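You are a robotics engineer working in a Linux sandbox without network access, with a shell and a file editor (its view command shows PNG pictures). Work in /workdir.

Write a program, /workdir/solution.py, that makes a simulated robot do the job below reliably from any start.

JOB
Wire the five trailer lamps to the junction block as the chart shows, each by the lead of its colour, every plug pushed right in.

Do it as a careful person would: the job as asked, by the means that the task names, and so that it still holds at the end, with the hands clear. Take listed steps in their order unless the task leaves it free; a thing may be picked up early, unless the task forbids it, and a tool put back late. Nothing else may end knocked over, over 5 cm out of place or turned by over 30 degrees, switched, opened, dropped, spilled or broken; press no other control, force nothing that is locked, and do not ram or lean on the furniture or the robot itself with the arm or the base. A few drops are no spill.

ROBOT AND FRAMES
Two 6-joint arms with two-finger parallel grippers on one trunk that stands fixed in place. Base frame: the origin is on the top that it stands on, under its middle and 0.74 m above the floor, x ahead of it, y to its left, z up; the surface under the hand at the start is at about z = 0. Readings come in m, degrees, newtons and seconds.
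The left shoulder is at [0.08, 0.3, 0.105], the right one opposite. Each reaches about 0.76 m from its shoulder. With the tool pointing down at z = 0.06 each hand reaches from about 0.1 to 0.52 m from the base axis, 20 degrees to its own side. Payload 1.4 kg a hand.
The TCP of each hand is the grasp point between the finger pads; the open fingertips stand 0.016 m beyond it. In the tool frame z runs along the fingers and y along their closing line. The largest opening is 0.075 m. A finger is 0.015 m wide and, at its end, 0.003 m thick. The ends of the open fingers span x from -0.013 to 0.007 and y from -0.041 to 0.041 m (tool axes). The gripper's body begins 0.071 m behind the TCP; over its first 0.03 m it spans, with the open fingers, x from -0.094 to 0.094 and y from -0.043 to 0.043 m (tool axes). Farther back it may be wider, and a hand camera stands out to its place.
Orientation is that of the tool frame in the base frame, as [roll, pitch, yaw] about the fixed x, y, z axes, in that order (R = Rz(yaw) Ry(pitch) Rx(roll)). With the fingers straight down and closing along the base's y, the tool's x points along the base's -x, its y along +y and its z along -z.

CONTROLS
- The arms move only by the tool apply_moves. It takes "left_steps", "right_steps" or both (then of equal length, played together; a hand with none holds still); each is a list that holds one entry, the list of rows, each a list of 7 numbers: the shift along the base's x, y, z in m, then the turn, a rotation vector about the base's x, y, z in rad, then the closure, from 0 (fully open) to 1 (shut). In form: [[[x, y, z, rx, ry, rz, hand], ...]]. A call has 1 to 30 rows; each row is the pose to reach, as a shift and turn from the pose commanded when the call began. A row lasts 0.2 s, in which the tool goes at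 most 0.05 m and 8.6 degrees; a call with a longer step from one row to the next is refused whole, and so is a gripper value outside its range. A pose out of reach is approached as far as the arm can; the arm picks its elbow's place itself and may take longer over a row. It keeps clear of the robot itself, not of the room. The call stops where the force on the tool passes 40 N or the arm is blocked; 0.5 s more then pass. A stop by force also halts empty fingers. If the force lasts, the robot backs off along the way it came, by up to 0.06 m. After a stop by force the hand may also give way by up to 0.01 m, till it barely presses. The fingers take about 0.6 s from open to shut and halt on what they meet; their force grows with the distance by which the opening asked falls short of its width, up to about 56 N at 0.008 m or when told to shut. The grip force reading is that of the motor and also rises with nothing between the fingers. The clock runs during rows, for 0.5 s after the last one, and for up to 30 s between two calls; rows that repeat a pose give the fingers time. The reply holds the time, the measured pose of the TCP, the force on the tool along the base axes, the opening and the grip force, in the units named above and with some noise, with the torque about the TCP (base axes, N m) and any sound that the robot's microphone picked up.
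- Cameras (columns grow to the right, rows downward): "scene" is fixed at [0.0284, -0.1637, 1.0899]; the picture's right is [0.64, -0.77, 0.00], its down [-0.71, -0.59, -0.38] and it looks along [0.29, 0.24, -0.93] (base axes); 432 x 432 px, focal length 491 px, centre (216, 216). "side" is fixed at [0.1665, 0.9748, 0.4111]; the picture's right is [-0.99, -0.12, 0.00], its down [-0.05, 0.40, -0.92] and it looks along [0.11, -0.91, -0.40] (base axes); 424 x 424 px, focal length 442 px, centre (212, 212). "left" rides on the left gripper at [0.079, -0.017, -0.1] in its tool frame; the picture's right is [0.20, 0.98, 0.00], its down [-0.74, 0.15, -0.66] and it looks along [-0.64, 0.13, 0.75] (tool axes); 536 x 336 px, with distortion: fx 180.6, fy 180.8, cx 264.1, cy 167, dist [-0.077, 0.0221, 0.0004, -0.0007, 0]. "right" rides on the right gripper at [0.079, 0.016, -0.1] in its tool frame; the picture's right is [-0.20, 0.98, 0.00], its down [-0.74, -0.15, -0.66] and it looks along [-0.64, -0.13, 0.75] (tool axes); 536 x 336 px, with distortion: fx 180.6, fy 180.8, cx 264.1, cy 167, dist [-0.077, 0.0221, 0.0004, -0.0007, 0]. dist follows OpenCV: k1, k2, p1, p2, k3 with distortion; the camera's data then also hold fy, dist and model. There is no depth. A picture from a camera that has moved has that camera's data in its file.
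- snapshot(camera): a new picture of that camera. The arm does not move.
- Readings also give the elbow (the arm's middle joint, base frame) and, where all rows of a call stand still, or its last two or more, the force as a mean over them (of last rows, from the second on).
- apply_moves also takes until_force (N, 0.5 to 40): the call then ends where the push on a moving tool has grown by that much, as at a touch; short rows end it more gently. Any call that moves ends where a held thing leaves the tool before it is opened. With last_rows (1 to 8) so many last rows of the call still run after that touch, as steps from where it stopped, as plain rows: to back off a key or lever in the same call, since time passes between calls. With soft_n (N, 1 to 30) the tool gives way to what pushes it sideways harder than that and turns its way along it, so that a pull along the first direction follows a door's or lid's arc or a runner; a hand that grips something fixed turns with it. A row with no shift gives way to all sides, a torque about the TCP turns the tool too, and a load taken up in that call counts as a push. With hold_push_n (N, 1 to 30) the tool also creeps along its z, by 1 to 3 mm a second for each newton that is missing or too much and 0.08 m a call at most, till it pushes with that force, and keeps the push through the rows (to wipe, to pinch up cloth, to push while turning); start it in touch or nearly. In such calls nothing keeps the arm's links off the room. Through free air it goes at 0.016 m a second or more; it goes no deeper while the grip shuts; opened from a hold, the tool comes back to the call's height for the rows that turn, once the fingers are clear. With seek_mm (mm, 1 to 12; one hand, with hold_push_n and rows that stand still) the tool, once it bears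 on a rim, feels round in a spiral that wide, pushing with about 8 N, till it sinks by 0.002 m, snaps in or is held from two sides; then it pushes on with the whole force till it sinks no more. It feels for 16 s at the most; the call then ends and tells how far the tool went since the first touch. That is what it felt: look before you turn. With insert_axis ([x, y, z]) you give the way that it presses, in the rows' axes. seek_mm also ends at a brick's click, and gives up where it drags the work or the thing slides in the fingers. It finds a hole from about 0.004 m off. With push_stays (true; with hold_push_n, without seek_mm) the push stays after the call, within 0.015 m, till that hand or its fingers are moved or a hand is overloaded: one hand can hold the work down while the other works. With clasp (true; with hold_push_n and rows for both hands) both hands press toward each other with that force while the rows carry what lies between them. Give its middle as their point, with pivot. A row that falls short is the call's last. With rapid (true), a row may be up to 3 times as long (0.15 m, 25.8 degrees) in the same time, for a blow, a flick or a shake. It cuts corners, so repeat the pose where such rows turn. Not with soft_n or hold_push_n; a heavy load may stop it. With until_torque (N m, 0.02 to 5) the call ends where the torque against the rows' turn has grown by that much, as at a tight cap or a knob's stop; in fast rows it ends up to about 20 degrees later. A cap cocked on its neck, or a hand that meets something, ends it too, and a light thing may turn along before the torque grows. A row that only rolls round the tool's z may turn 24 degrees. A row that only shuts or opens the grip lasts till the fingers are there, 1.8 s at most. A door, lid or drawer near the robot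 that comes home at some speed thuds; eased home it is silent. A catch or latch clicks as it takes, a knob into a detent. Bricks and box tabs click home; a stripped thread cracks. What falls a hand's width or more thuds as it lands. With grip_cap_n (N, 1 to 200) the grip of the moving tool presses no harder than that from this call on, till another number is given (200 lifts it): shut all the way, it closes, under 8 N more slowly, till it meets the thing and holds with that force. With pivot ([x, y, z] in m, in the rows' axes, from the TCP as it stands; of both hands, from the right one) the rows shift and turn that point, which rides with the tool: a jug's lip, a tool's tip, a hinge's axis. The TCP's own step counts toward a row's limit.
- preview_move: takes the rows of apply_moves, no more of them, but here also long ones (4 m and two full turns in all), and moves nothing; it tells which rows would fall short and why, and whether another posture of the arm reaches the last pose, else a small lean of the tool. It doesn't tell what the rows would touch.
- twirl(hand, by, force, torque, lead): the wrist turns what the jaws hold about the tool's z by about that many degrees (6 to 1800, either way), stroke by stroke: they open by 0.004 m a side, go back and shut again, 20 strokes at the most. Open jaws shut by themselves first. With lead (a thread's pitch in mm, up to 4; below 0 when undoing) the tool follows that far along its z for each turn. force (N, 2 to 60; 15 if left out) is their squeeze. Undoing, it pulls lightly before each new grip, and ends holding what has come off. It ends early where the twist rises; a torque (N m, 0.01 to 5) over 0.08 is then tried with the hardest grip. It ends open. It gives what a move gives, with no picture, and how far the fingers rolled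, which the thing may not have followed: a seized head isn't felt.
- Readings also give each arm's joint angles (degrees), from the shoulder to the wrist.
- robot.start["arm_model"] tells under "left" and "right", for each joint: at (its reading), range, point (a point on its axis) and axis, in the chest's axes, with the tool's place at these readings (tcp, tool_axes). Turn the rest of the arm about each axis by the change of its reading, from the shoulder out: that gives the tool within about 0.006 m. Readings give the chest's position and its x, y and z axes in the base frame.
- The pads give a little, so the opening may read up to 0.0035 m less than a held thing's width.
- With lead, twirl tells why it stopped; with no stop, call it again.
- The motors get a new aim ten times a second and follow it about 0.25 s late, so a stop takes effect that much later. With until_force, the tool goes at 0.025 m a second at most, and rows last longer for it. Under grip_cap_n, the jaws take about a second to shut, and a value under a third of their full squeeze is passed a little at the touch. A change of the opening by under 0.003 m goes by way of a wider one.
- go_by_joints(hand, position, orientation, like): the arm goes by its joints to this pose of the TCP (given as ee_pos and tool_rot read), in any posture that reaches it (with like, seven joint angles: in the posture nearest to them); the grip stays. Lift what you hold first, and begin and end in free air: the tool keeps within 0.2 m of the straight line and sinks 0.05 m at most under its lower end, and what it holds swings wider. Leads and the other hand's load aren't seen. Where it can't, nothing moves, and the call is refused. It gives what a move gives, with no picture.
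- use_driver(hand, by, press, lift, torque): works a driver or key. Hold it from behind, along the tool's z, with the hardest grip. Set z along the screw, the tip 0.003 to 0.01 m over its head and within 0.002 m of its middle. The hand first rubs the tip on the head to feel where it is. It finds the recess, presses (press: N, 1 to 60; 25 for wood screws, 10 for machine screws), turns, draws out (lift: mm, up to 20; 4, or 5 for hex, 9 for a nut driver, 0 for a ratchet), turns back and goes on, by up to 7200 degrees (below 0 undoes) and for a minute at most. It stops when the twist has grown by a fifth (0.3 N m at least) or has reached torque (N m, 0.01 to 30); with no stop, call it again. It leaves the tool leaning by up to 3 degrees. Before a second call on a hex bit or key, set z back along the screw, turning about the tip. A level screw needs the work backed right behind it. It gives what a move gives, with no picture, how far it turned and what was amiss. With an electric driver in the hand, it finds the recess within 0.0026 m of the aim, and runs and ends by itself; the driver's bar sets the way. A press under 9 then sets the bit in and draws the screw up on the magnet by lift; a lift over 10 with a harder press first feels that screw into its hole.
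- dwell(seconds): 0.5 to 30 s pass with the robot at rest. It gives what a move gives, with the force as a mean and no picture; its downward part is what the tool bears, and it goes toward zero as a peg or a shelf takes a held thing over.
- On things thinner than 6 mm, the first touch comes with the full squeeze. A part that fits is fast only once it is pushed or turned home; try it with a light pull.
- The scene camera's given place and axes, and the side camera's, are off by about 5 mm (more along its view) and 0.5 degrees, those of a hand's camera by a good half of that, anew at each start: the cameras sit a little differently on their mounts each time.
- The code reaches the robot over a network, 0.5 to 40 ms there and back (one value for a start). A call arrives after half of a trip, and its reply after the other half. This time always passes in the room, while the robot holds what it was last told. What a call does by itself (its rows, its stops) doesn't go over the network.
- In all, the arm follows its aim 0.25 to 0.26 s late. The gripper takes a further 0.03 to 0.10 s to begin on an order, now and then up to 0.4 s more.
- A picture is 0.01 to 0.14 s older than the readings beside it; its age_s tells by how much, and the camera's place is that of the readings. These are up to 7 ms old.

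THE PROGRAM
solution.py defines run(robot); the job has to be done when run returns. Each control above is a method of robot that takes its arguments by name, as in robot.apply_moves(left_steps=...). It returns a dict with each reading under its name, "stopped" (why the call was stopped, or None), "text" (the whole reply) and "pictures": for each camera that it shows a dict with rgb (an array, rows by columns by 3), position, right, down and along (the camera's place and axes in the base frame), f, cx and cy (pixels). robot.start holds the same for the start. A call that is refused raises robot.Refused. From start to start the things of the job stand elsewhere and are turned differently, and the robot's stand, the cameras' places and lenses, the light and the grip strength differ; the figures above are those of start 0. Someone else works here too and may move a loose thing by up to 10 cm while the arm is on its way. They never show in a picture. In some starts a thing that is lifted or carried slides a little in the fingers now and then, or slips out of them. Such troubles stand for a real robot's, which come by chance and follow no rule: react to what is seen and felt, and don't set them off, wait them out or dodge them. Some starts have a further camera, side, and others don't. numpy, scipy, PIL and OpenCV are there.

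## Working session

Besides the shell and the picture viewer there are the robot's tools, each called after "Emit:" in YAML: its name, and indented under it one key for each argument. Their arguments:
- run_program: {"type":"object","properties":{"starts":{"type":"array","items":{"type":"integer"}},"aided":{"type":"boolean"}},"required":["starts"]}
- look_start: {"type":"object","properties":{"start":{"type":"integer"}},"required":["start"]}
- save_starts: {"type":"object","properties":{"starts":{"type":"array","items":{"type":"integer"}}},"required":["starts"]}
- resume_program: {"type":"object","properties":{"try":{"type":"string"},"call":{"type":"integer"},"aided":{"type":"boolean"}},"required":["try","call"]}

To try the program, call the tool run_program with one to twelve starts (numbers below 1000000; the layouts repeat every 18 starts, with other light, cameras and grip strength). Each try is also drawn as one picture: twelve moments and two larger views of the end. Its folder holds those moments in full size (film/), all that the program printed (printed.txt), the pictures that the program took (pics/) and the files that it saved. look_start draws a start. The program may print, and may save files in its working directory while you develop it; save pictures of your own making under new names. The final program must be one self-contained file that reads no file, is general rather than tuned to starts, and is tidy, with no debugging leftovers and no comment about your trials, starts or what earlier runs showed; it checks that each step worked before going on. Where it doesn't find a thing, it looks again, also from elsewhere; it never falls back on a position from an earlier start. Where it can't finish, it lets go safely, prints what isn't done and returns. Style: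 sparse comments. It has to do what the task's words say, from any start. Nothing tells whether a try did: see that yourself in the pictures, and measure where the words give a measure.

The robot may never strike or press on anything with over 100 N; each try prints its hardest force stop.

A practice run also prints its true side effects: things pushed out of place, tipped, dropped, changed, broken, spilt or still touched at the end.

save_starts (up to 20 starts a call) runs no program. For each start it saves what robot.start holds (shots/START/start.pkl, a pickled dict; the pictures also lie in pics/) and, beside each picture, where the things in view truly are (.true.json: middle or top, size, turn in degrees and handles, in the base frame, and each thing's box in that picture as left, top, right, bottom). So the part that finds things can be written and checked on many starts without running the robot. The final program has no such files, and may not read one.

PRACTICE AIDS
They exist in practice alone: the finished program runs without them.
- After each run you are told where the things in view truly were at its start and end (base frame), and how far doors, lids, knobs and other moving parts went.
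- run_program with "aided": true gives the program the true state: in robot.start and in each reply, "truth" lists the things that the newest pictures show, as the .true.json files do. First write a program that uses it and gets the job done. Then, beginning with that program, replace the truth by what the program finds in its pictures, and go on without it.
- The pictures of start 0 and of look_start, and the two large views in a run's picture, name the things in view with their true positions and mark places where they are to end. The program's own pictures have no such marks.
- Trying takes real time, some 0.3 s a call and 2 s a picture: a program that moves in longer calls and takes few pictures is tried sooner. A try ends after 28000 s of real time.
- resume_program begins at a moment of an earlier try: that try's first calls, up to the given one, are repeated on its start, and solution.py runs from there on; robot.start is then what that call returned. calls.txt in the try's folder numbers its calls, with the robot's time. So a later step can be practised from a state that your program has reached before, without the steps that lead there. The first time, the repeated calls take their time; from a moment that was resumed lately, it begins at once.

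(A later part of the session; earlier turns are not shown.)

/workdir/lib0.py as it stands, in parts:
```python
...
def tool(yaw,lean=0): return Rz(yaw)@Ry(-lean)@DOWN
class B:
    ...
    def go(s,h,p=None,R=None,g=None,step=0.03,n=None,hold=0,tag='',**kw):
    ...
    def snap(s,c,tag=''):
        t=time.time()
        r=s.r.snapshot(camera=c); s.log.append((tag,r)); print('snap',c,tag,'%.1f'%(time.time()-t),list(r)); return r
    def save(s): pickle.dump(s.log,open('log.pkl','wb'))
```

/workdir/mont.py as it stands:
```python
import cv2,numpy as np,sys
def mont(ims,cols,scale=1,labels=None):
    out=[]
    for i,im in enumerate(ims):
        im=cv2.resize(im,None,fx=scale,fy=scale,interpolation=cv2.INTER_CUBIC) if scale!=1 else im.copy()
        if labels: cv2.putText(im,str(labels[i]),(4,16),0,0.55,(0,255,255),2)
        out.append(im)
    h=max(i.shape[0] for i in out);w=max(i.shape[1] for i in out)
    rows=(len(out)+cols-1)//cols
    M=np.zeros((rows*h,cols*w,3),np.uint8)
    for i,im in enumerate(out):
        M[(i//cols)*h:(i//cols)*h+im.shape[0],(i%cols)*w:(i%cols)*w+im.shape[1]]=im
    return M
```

Emit:
run_program:
  starts: [0]
  aided: true

```text
start 0: the program ran to its end; ended at 15 s after 21 calls; force stops 0; side effects: lamps yellow lead a is still touched; picture: runs/002_start0/film.png
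truly, at the start (base frame, m): yellow lead middle [0.389, 0.022, 0.003]; yellow plug middle [0.396, 0.323, 0.007], turned -39.0 degrees; yellow plug middle [0.381, -0.279, 0.007], turned -5.0 degrees; white lead middle [0.169, 0.188, 0.003]; white plug middle [0.183, 0.488, 0.007], turned -2.0 degrees; white plug middle [0.156, -0.112, 0.007], turned -5.0 degrees; brown lead middle [0.365, 0.134, 0.003]; brown plug middle [0.366, 0.435, 0.007], turned -4.0 degrees; brown plug middle [0.363, -0.167, 0.007], turned -3.0 degrees; green lead middle [0.298, -0.081, 0.004]; green plug middle [0.245, 0.213, 0.007], turned 179.0 degrees; green plug middle [0.343, -0.376, 0.007], turned -5.0 degrees; blue lead middle [0.281, 0.121, 0.003]; blue plug middle [0.302, 0.421, 0.007], turned -152.0 degrees; blue plug middle [0.263, -0.178, 0.007], turned -79.0 degrees; wiring chart middle [0.648, 0.11, 0.133], turned -92.0 degrees
truly, at the end (base frame, m): yellow lead middle [0.349, -0.004, 0.016]; yellow plug middle [0.374, 0.199, 0.068], turned 83.0 degrees; yellow plug middle [0.376, -0.283, 0.007], turned 175.0 degrees; white lead middle [0.169, 0.188, 0.003]; white plug middle [0.183, 0.488, 0.007], turned -2.0 degrees; white plug middle [0.156, -0.112, 0.007], turned -5.0 degrees; brown lead middle [0.365, 0.134, 0.003]; brown plug middle [0.366, 0.435, 0.007], turned -2.0 degrees; brown plug middle [0.363, -0.167, 0.007], turned -9.0 degrees; green lead middle [0.298, -0.081, 0.004]; green plug middle [0.245, 0.213, 0.007], turned 179.0 degrees; green plug middle [0.343, -0.376, 0.007], turned -5.0 degrees; blue lead middle [0.281, 0.121, 0.003]; blue plug middle [0.302, 0.421, 0.007], turned -151.0 degrees; blue plug middle [0.263, -0.178, 0.007], turned -76.0 degrees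; wiring chart middle [0.648, 0.11, 0.133], turned -92.0 degrees
ext', 'taken', 'truth', 'pictures']
[{'name': 'yellow lead', 'centre': [0.349, -0.004, 0.016], 'corners': [[0.378, -0.259, 0.007], [0.351, 0.198, 0.067], [0.291, 0.178, 0.049], [0.378, -0.259, 0.007]], 'top_z': 0.068}, {'name': 'yellow plug', 'centre': [0.374, 0.199, 0.068], 'size': [0.013, 0.013, 0.048], 'yaw': 83.0, 'tilt': 90, 'foot_top_z': [0.06, 0.075]}, {'name': 'yellow plug', 'centre': [0.376, -0.283, 0.007], 'size': [0.013, 0.013, 0.048], 'yaw': 175.0, 'tilt': 90, 'foot_top_z': [-0.003, 0.016]}, {'name': 'white lead', 'centre': [0.169, 0.188, 0.003], 'corners': [[0.181, 0.465, 0.007], [0.181, 0.465, 0.007], [0.157, -0.089, 0.007], [0.157, -0.089, 0.007]], 'top_z': 0.007}, {'name': 'white plug', 'centre': [0.183, 0.488, 0.007], 'size': [0.013, 0.013, 0.048], 'yaw': -2.0, 'tilt': 90, 'foot_top_z': [0.0, 0.013]}, {'name': 'white plug', 'centre': [0.156, -0.112, 0.007], 'size': [0.013, 0.013, 0.048], 'yaw': -5.0, 'tilt': 90, 'foot_top_z': [0.0, 0.013]}, {'name': 'brown lead', 'centre': [0.365, 0.134, 0.003], 'corners': [[0.363, -0.143, 0.007], [0.366, 0.411, 0.007], [0.366, 0.411, 0.007], [0.363, -0.143, 0.007]], 'top_z': 0.007}, {'name': 'brown plug', 'centre': [0.366, 0.435, 0.007], 'size': [0.013, 0.013, 0.048], 'yaw': -2.0, 'tilt': 90, 'foot_top_z': [0.0, 0.013]}, {'name': 'brown plug', 'centre': [0.363, -0.167, 0.007], 'size': [0.013, 0.013, 0.048], 'yaw': -9.0, 'tilt': 90, 'foot_top_z': [0.0, 0.013]}, {'name': 'green lead', 'centre': [0.298, -0.081, 0.004], 'corners': [[0.339, -0.353, 0.007], [0.246, 0.189, 0.007], [0.246, 0.189, 0.007], [0.339, -0.353, 0.007]], 'top_z': 0.007}, {'name': 'green plug', 'centre': [0.245, 0.213, 0.007], 'size': [0.013, 0.013, 0.048], 'yaw': 179.0, 'tilt': 90, 'foot_top_z':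 [0.0, 0.013]}, {'name': 'green plug', 'centre': [0.343, -0.376, 0.007], 'size': [0.013, 0.013, 0.048], 'yaw': -5.0, 'tilt': 90, 'foot_top_z': [0.0, 0.013]}, {'name': 'blue lead', 'centre': [0.281, 0.121, 0.003], 'corners': [[0.3, 0.397, 0.007], [0.3, 0.397, 0.007], [0.262, -0.154, 0.007], [0.262, -0.154, 0.007]], 'top_z': 0.007}, {'name': 'blue plug', 'centre': [0.302, 0.421, 0.007], 'size': [0.013, 0.013, 0.048], 'yaw': -151.0, 'tilt': 90, 'foot_top_z': [0.0, 0.013]}, {'name': 'blue plug', 'centre': [0.263, -0.178, 0.007], 'size': [0.013, 0.013, 0.048], 'yaw': -76.0, 'tilt': 90, 'foot_top_z': [0.0, 0.013]}, {'name': 'wiring chart', 'centre': [0.648, 0.11, 0.133], 'size': [0.42, 0.193, 0.265], 'yaw': -92.0, 'tilt': 0, 'foot_top_z': [0.0, 0.265]}]
```

```bash
cd /workdir; ls runs/002_start0 runs/002_start0/pics | head -70 | tr '\n' ' '; cut -c1-330 runs/002_start0/printed.txt | grep -v "^snap" | head -90; cat runs/002_start0/calls.txt | head -30 | cut -c1-200
```

```text
runs/002_start0: calls.txt film film.png log.pkl pics printed.txt solution.py  runs/002_start0/pics: 000_left.json 000_left.png 000_right.json 000_right.png 000_scene.json 000_scene.png 000_side.json 000_side.png 003_left.json 003_left.png 005_left.json 005_left.png 008_left.json 008_left.png 010_left.json 010_left.png 012_left.json 012_left.png 013_side.json 013_side.png 015_left.json 015_left.png 017_left.json 017_left.png 020_left.json 020_left.png 022_left.json 022_left.png 023_side.json 023_side.png ['Refused', '__class__', '__delattr__', '__dict__', '__dir__', '__doc__', '__eq__', '__firstlineno__', '__format__', '__ge__', '__getattr__', '__getattribute__', '__getstate__', '__gt__', '__hash__', '__init__', '__init_subclass__', '__le__', '__lt__', '__module__', '__ne__', '__new__', '__reduce__', '__reduce_ex__',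 '__repr__',
 left t 1.0 real 0.9 cmd [0.36 0.3  0.13] err mm [ 0.2 -0.7 -0.7] rot [-0.2  0.1  0.2] F [5.7, -0.5, 2.8] w 0.0749 0.2 q [0.0, 16.0, 0.0, 85.3, 78.8, 89.8, 0.2] None []
time: 1.0
left_ee_pos: [0.3602, 0.2993, 0.1293]
left_tool_rot: [-179.8, -0.1, -179.8]
left_ft_force: [5.7, -0.5, 2.8]
left_ft_torque: [-0.03, 0.03, 0.02]
left_width: 0.0749
left_finger_force: 0.2
left_joint angles: [0.0, 16.0, 0.0, 85.3, 78.8, 89.8, 0.2]
left_elbow: [0.1556, 0.3017, 0.3594]
right_ee_pos: [0.3972, -0.2975, 0.1315]
right_tool_rot: [179.9, -0.3, 179.4]
right_ft_force: [-0.2, 0.2, 0.4]
right_ft_torque: [0.03, -0.01, 0.0]
right_width: 0.0747
right_finger_force: 0.0
right_joint angles: [0.3, 24.9, 0.0, 72.7, 82.7, 89.9, 0.8]
right_elbow: [0.1928, -0.2978, 0.3425]
left joints allow a turn about the tool's z of: [120.0, -120.0]
chest position: [0.0, 0.0001, 0.105]
chest axes: [[1.0, 0.0, 0.0], [0.0, 1.0, 0.0], [0.0, 0.0, 1.0]]
a left t 2.5 real 1.4 cmd [0.39 0.2  0.06] err mm [-1.4  0.8  0.3] rot [-0.3  0.1  0. ] F [-2.0, 1.1, 0.5] w 0.0749 0.2 q [14.8, 26.2, 0.0, 86.9, 66.8, 89.7, 14.8] None []
taken
b left t 3.7 real 1.1 cmd [0.39 0.2  0.06] err mm [0.3 0.4 0.7] rot [ 0.   0.3 -0. ] F [3.7, -1.9, -0.6] w 0.0749 0.2 q [17.5, 9.3, 0.0, 109.0, 42.8, 95.8, 16.6] None []
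c left t 6.8 real 2.7 cmd [0.396 0.323 0.08 ] err mm [ 0.1  0.  -0.5] rot [ 0.1 -0.1 -0.3] F [4.7, 0.8, 0.3] w 0.0381 0.0 q [-11.2, 16.4, 0.0, 96.1, 67.4, 90.1, 76.5] None []
d left t 7.8 real 0.9 cmd [0.396 0.323 0.04 ] err mm [-0.9  0.3  0.7] rot [ 0.1 -0.1 -0.3] F [0.0, 0.3, 1.2] w 0.0381 0.1 q [-11.2, 18.2, 0.0, 102.8, 58.9, 90.1, 76.5] None []
e left t 8.7 real 1.1 cmd [0.396 0.323 0.02 ] err mm [-3.5 -0.2  1.5] rot [ 0.   0.5 -0.4] F [-1.6, 0.2, 2.0] w 0.0378 0.1 q [-11.3, 19.5, 0.0, 105.7, 55.3, 90.1, 76.3] None []
f left t 9.7 real 1.8 cmd [0.396 0.323 0.   ] err mm [-5.  -1.1 21.3] rot [-0.4  0.8 -0.7] F [-1.4, 0.0, 0.9] w 0.0381 0.0 q [-11.3, 19.6, 0.0, 105.6, 55.7, 89.8, 76.0] stopped in row 2 (left hand): the force on the tool changed by as much as was asked; the commanded pose now lies on the row's line, as far along as the tool got 
time: 9.7
left_ee_pos: [0.391, 0.3219, 0.0213]
left_tool_rot: [179.2, -0.4, -92.7]
left_ft_force: [-1.4, 0.0, 0.9]
left_ft_torque: [-0.03, 0.04, -0.03]
left_width: 0.0381
left_finger_force: 0.0
left_joint angles: [-11.3, 19.6, 0.0, 105.6, 55.7, 89.8, 76.0]
left_elbow: [0.1678, 0.3212, 0.3547]
right_ee_pos: [0.3972, -0.2976, 0.1315]
right_tool_rot: [179.9, -0.3, 179.4]
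right_ft_force: [-0.4, -0.2, -0.1]
right_ft_torque: [-0.01, 0.0, -0.03]
right_width: 0.0747
right_finger_force: 0.0
right_joint angles: [0.2, 24.9, 0.0, 72.7, 82.7, 89.9, 0.8]
right_elbow: [0.1928, -0.2978, 0.3425]
left joints allow a turn about the tool's z of: [200.0, -40.0]
chest position: [0.0, 0.0001, 0.105]
chest axes: [[1.0, 0.0, 0.0], [0.0, 1.0, 0.0], [0.0, 0.0, 1.0]]
stopped in row 2 (left hand): the force on the tool changed by as much as was asked; the commanded pose now lies on the row's line, as far along as the tool got
g left t 11.3 real 3.0 cmd [0.396 0.323 0.   ] err mm [-4.1 -0.7 20.5] rot [-0.3  0.6 -0.3] F [2.7, 0.2, 0.3] w 0.0123 56.8 q [-11.3, 19.6, 0.0, 105.9, 55.2, 89.8, 76.4] None []
h left t 12.4 real 3.0 cmd [0.38 0.3  0.08] err mm [-3.6  0.  20.4] rot [-0.3  0.5 -0.2] F [-1.8, 0.5, -3.2] w 0.0123 56.0 q [-8.0, 11.4, 0.0, 97.7, 71.5, 89.8, 79.8] None []
i left t 15.4 real 10.1 cmd [0.38 0.2  0.06] err mm [-4.  -0.5 21.1] rot [ 0.5  0.2 -0.3] F [-3.8, 2.1, -1.1] w 0.0123 55.3 q [15.8, 23.3, 0.0, 86.4, 70.7, 90.4, 15.5] None []
[{'name': 'yellow lead', 'centre': [0.349, -0.004, 0.016], 'corners': [[0.378, -0.259, 0.007], [0.351, 0.198, 0.067], [0.291, 0.178, 0.049], [0.378, -0.259, 0.007]], 'top_z': 0.068}, {'name': 'yellow plug', 'centre': [0.374, 0.199, 0.068], 'size': [0.013, 0.013, 0.048], 'yaw': 83.0, 'tilt': 90, 'foot_top_z': [0.06, 0.075]}, {'na
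1 1.0 s apply_moves
2 2.5 s apply_moves
3 2.5 s snapshot
4 3.7 s apply_moves
5 3.7 s snapshot
6 6.8 s apply_moves
7 6.8 s snapshot
8 7.8 s apply_moves
9 7.8 s snapshot
10 8.7 s apply_moves
11 8.7 s snapshot
12 8.8 s snapshot
13 9.7 s apply_moves
14 9.7 s snapshot
15 11.3 s apply_moves
16 11.3 s snapshot
17 12.4 s apply_moves
18 12.4 s snapshot
19 15.4 s apply_moves
20 15.4 s snapshot
21 15.4 s snapshot
```

```bash
cd /workdir && grep ^snap runs/002_start0/printed.txt | cut -c1-60; python3 -c "
from mont import *
cv2.imwrite('v/a.png',mont([cv2.imread(f'runs/002_start0/pics/{i:03d}_left.png')[:260,60:480] for i in (3,5,8,12,17,22)],2,2.2))
"
```

```text
snap left a 1.4 ['stopped', 'text', 'taken', 'truth', 'pictu
snap left b 1.3 ['stopped', 'text', 'taken', 'truth', 'pictu
snap left c 1.7 ['stopped', 'text', 'taken', 'truth', 'pictu
snap left d 1.2 ['stopped', 'text', 'taken', 'truth', 'pictu
snap left e 1.3 ['stopped', 'text', 'taken', 'truth', 'pictu
snap side  0.8 ['stopped', 'text', 'taken', 'truth', 'pictur
snap left f 1.2 ['stopped', 'text', 'taken', 'truth', 'pictu
snap left g 1.3 ['stopped', 'text', 'taken', 'truth', 'pictu
snap left h 1.9 ['stopped', 'text', 'taken', 'truth', 'pictu
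snap left i 1.4 ['stopped', 'text', 'taken', 'truth', 'pictu
snap side  0.9 ['stopped', 'text', 'taken', 'truth', 'pictur
```

View /workdir/v/a.png

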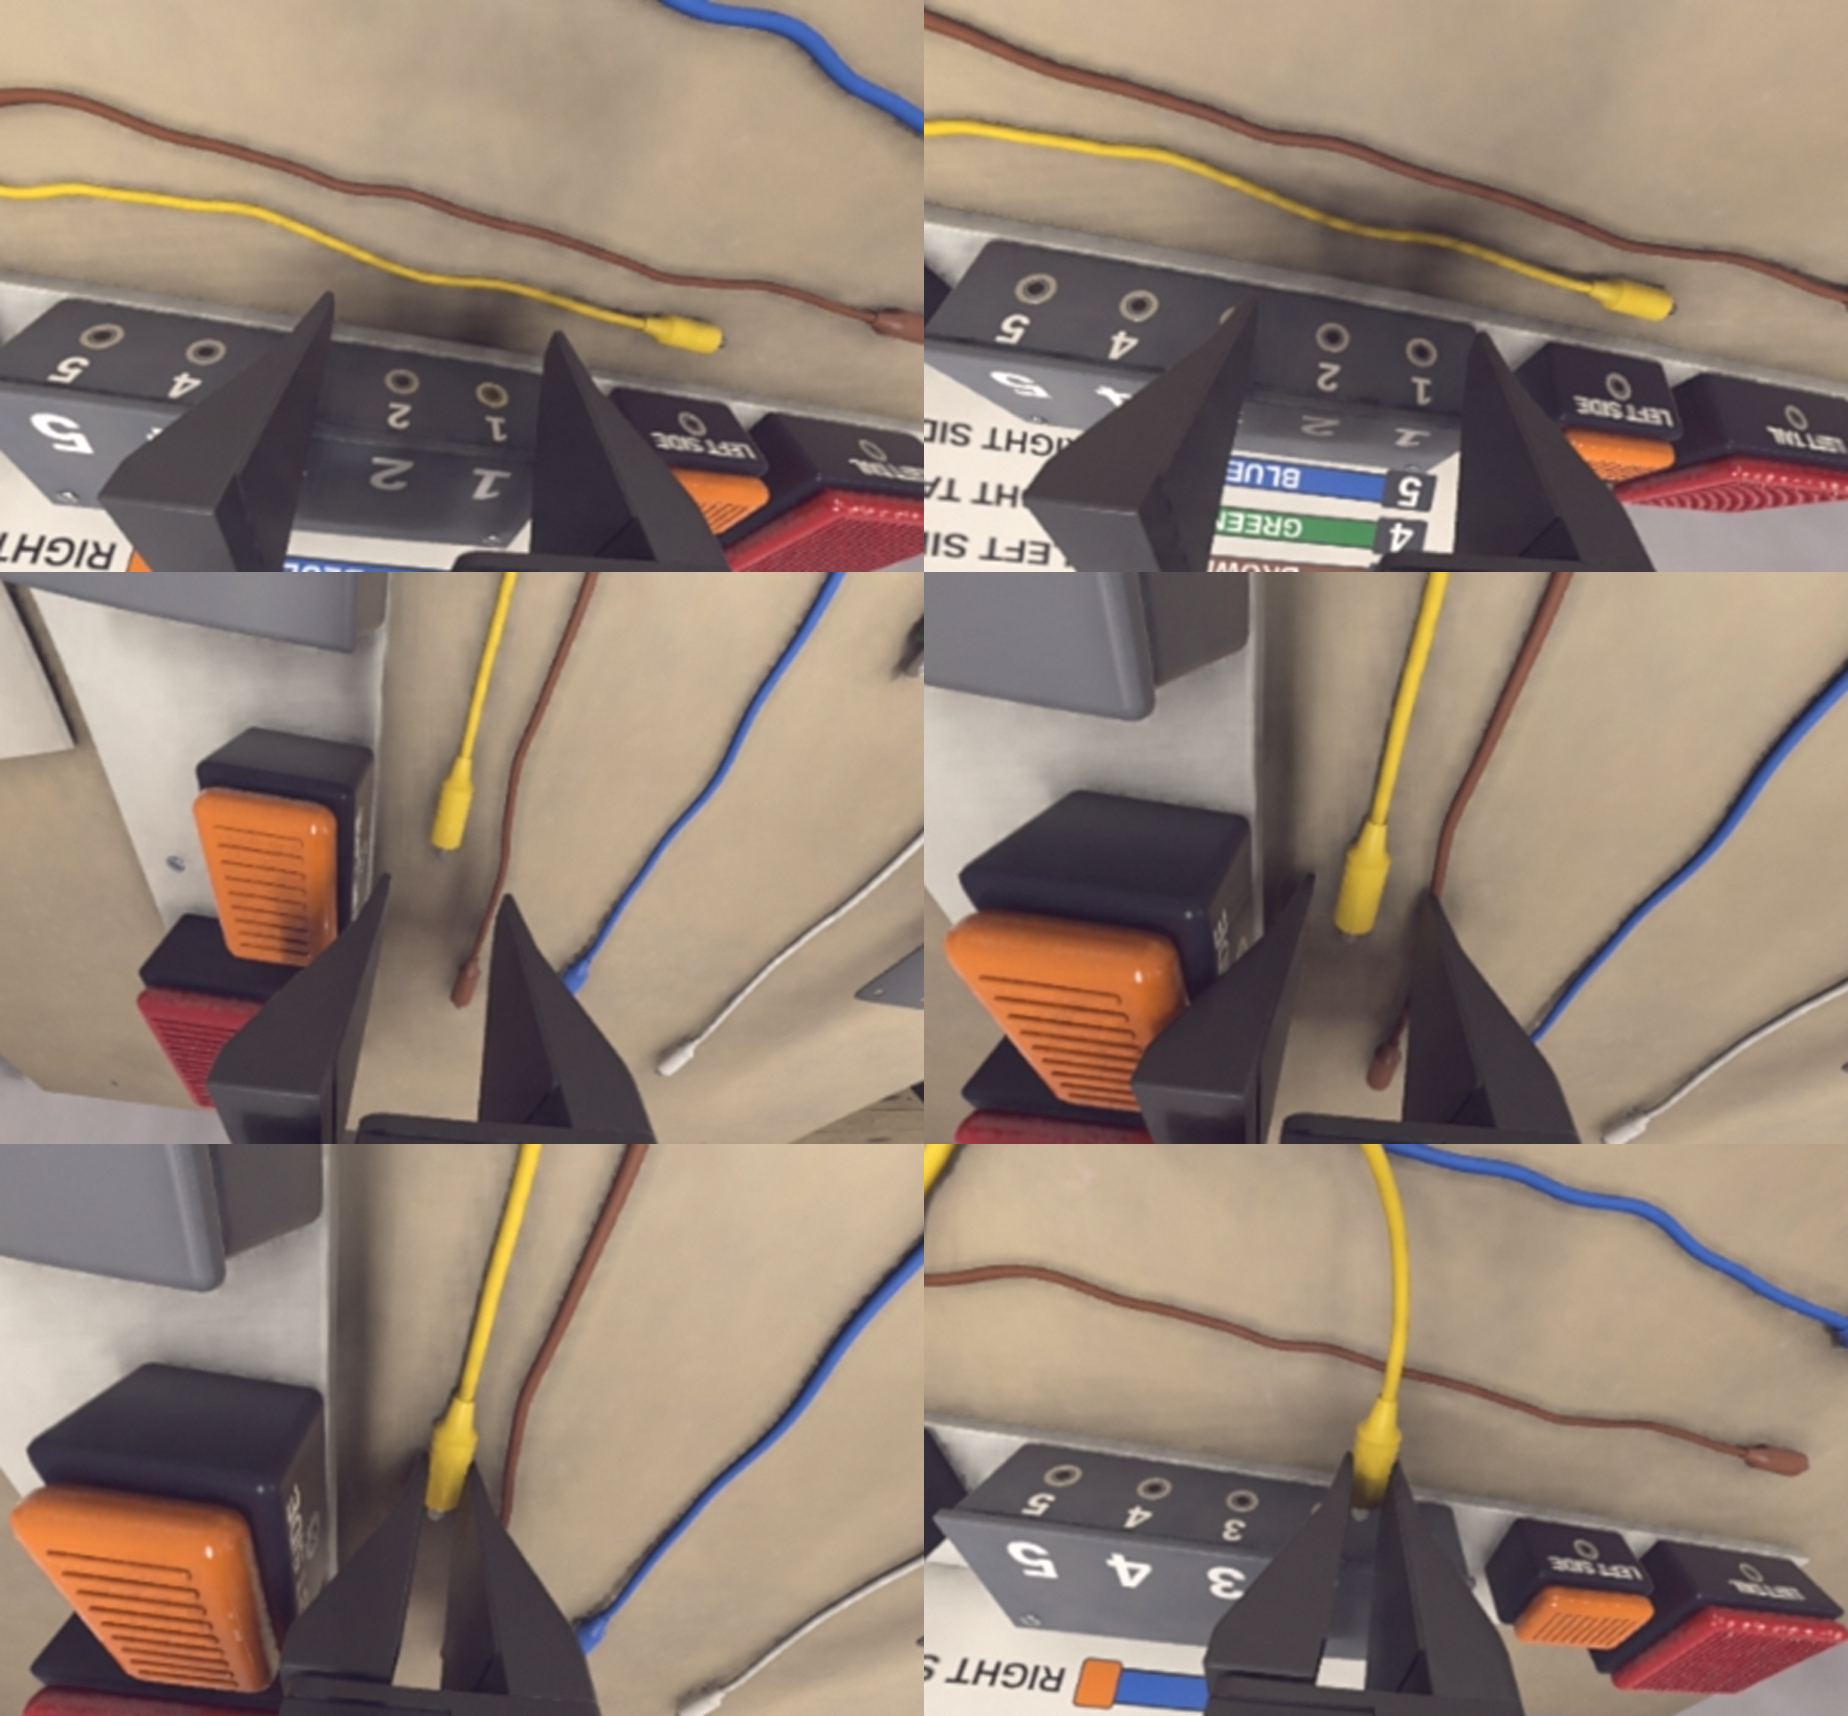

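```bash
cd /workdir && cat lib0.py > solution.py; cat >> solution.py <<'E'
def run(robot):
    b=B(robot)
    ch=[t for t in robot.start['truth'] if 'chart' in t['name']]
    cx=ch[0]['centre'][0]-0.648 if ch else 0
    for h,sg in(('left',1),('right',-1)):
        b.go(h,[0.33+cx,0.4*sg,0.10],tool(0))
        for y,x,z,lean,yaw in((0.42,0.39,0.05,25,0),(0.34,0.40,0.04,10,0),(0.26,0.38,0.06,40,0),(0.18,0.40,0.04,20,0),(0.1,0.39,0.05,30,0),(0.02,0.38,0.05,25,0),(0.1,0.33,0.12,15,0),(0.3,0.36,0.10,0,0),(0.3,0.3,0.15,0,0),(0.3,0.36,0.1,10,-30*sg)):
            b.go(h,[x+cx,y*sg,z],tool(yaw,lean),step=0.045,hold=1); b.snap(h,'board')
        b.go(h,[0.2,0.5*sg,0.15],tool(0),step=0.045)
    b.snap('scene')
    if 'side' in robot.start['pictures']: b.snap('side')
    b.go('left',[0.3,0.15,0.06],tool(0),step=0.045,g=0.83)
    b.go('right',[0.3,-0.08,0.06],tool(90,35),step=0.045,g=0); b.snap('right','other')
    b.go('left',[0.3,0.15,0.06],tool(-90),step=0.045); b.snap('right','other')
    b.go('left',g=0.0,hold=2); b.snap('right','other')
    for g in (0,0.5,0.7,0.83,1):
        b.go('left',g=g,hold=2); b.snap('left','fingers')
    b.save()
E
```

```text
(no output)
```

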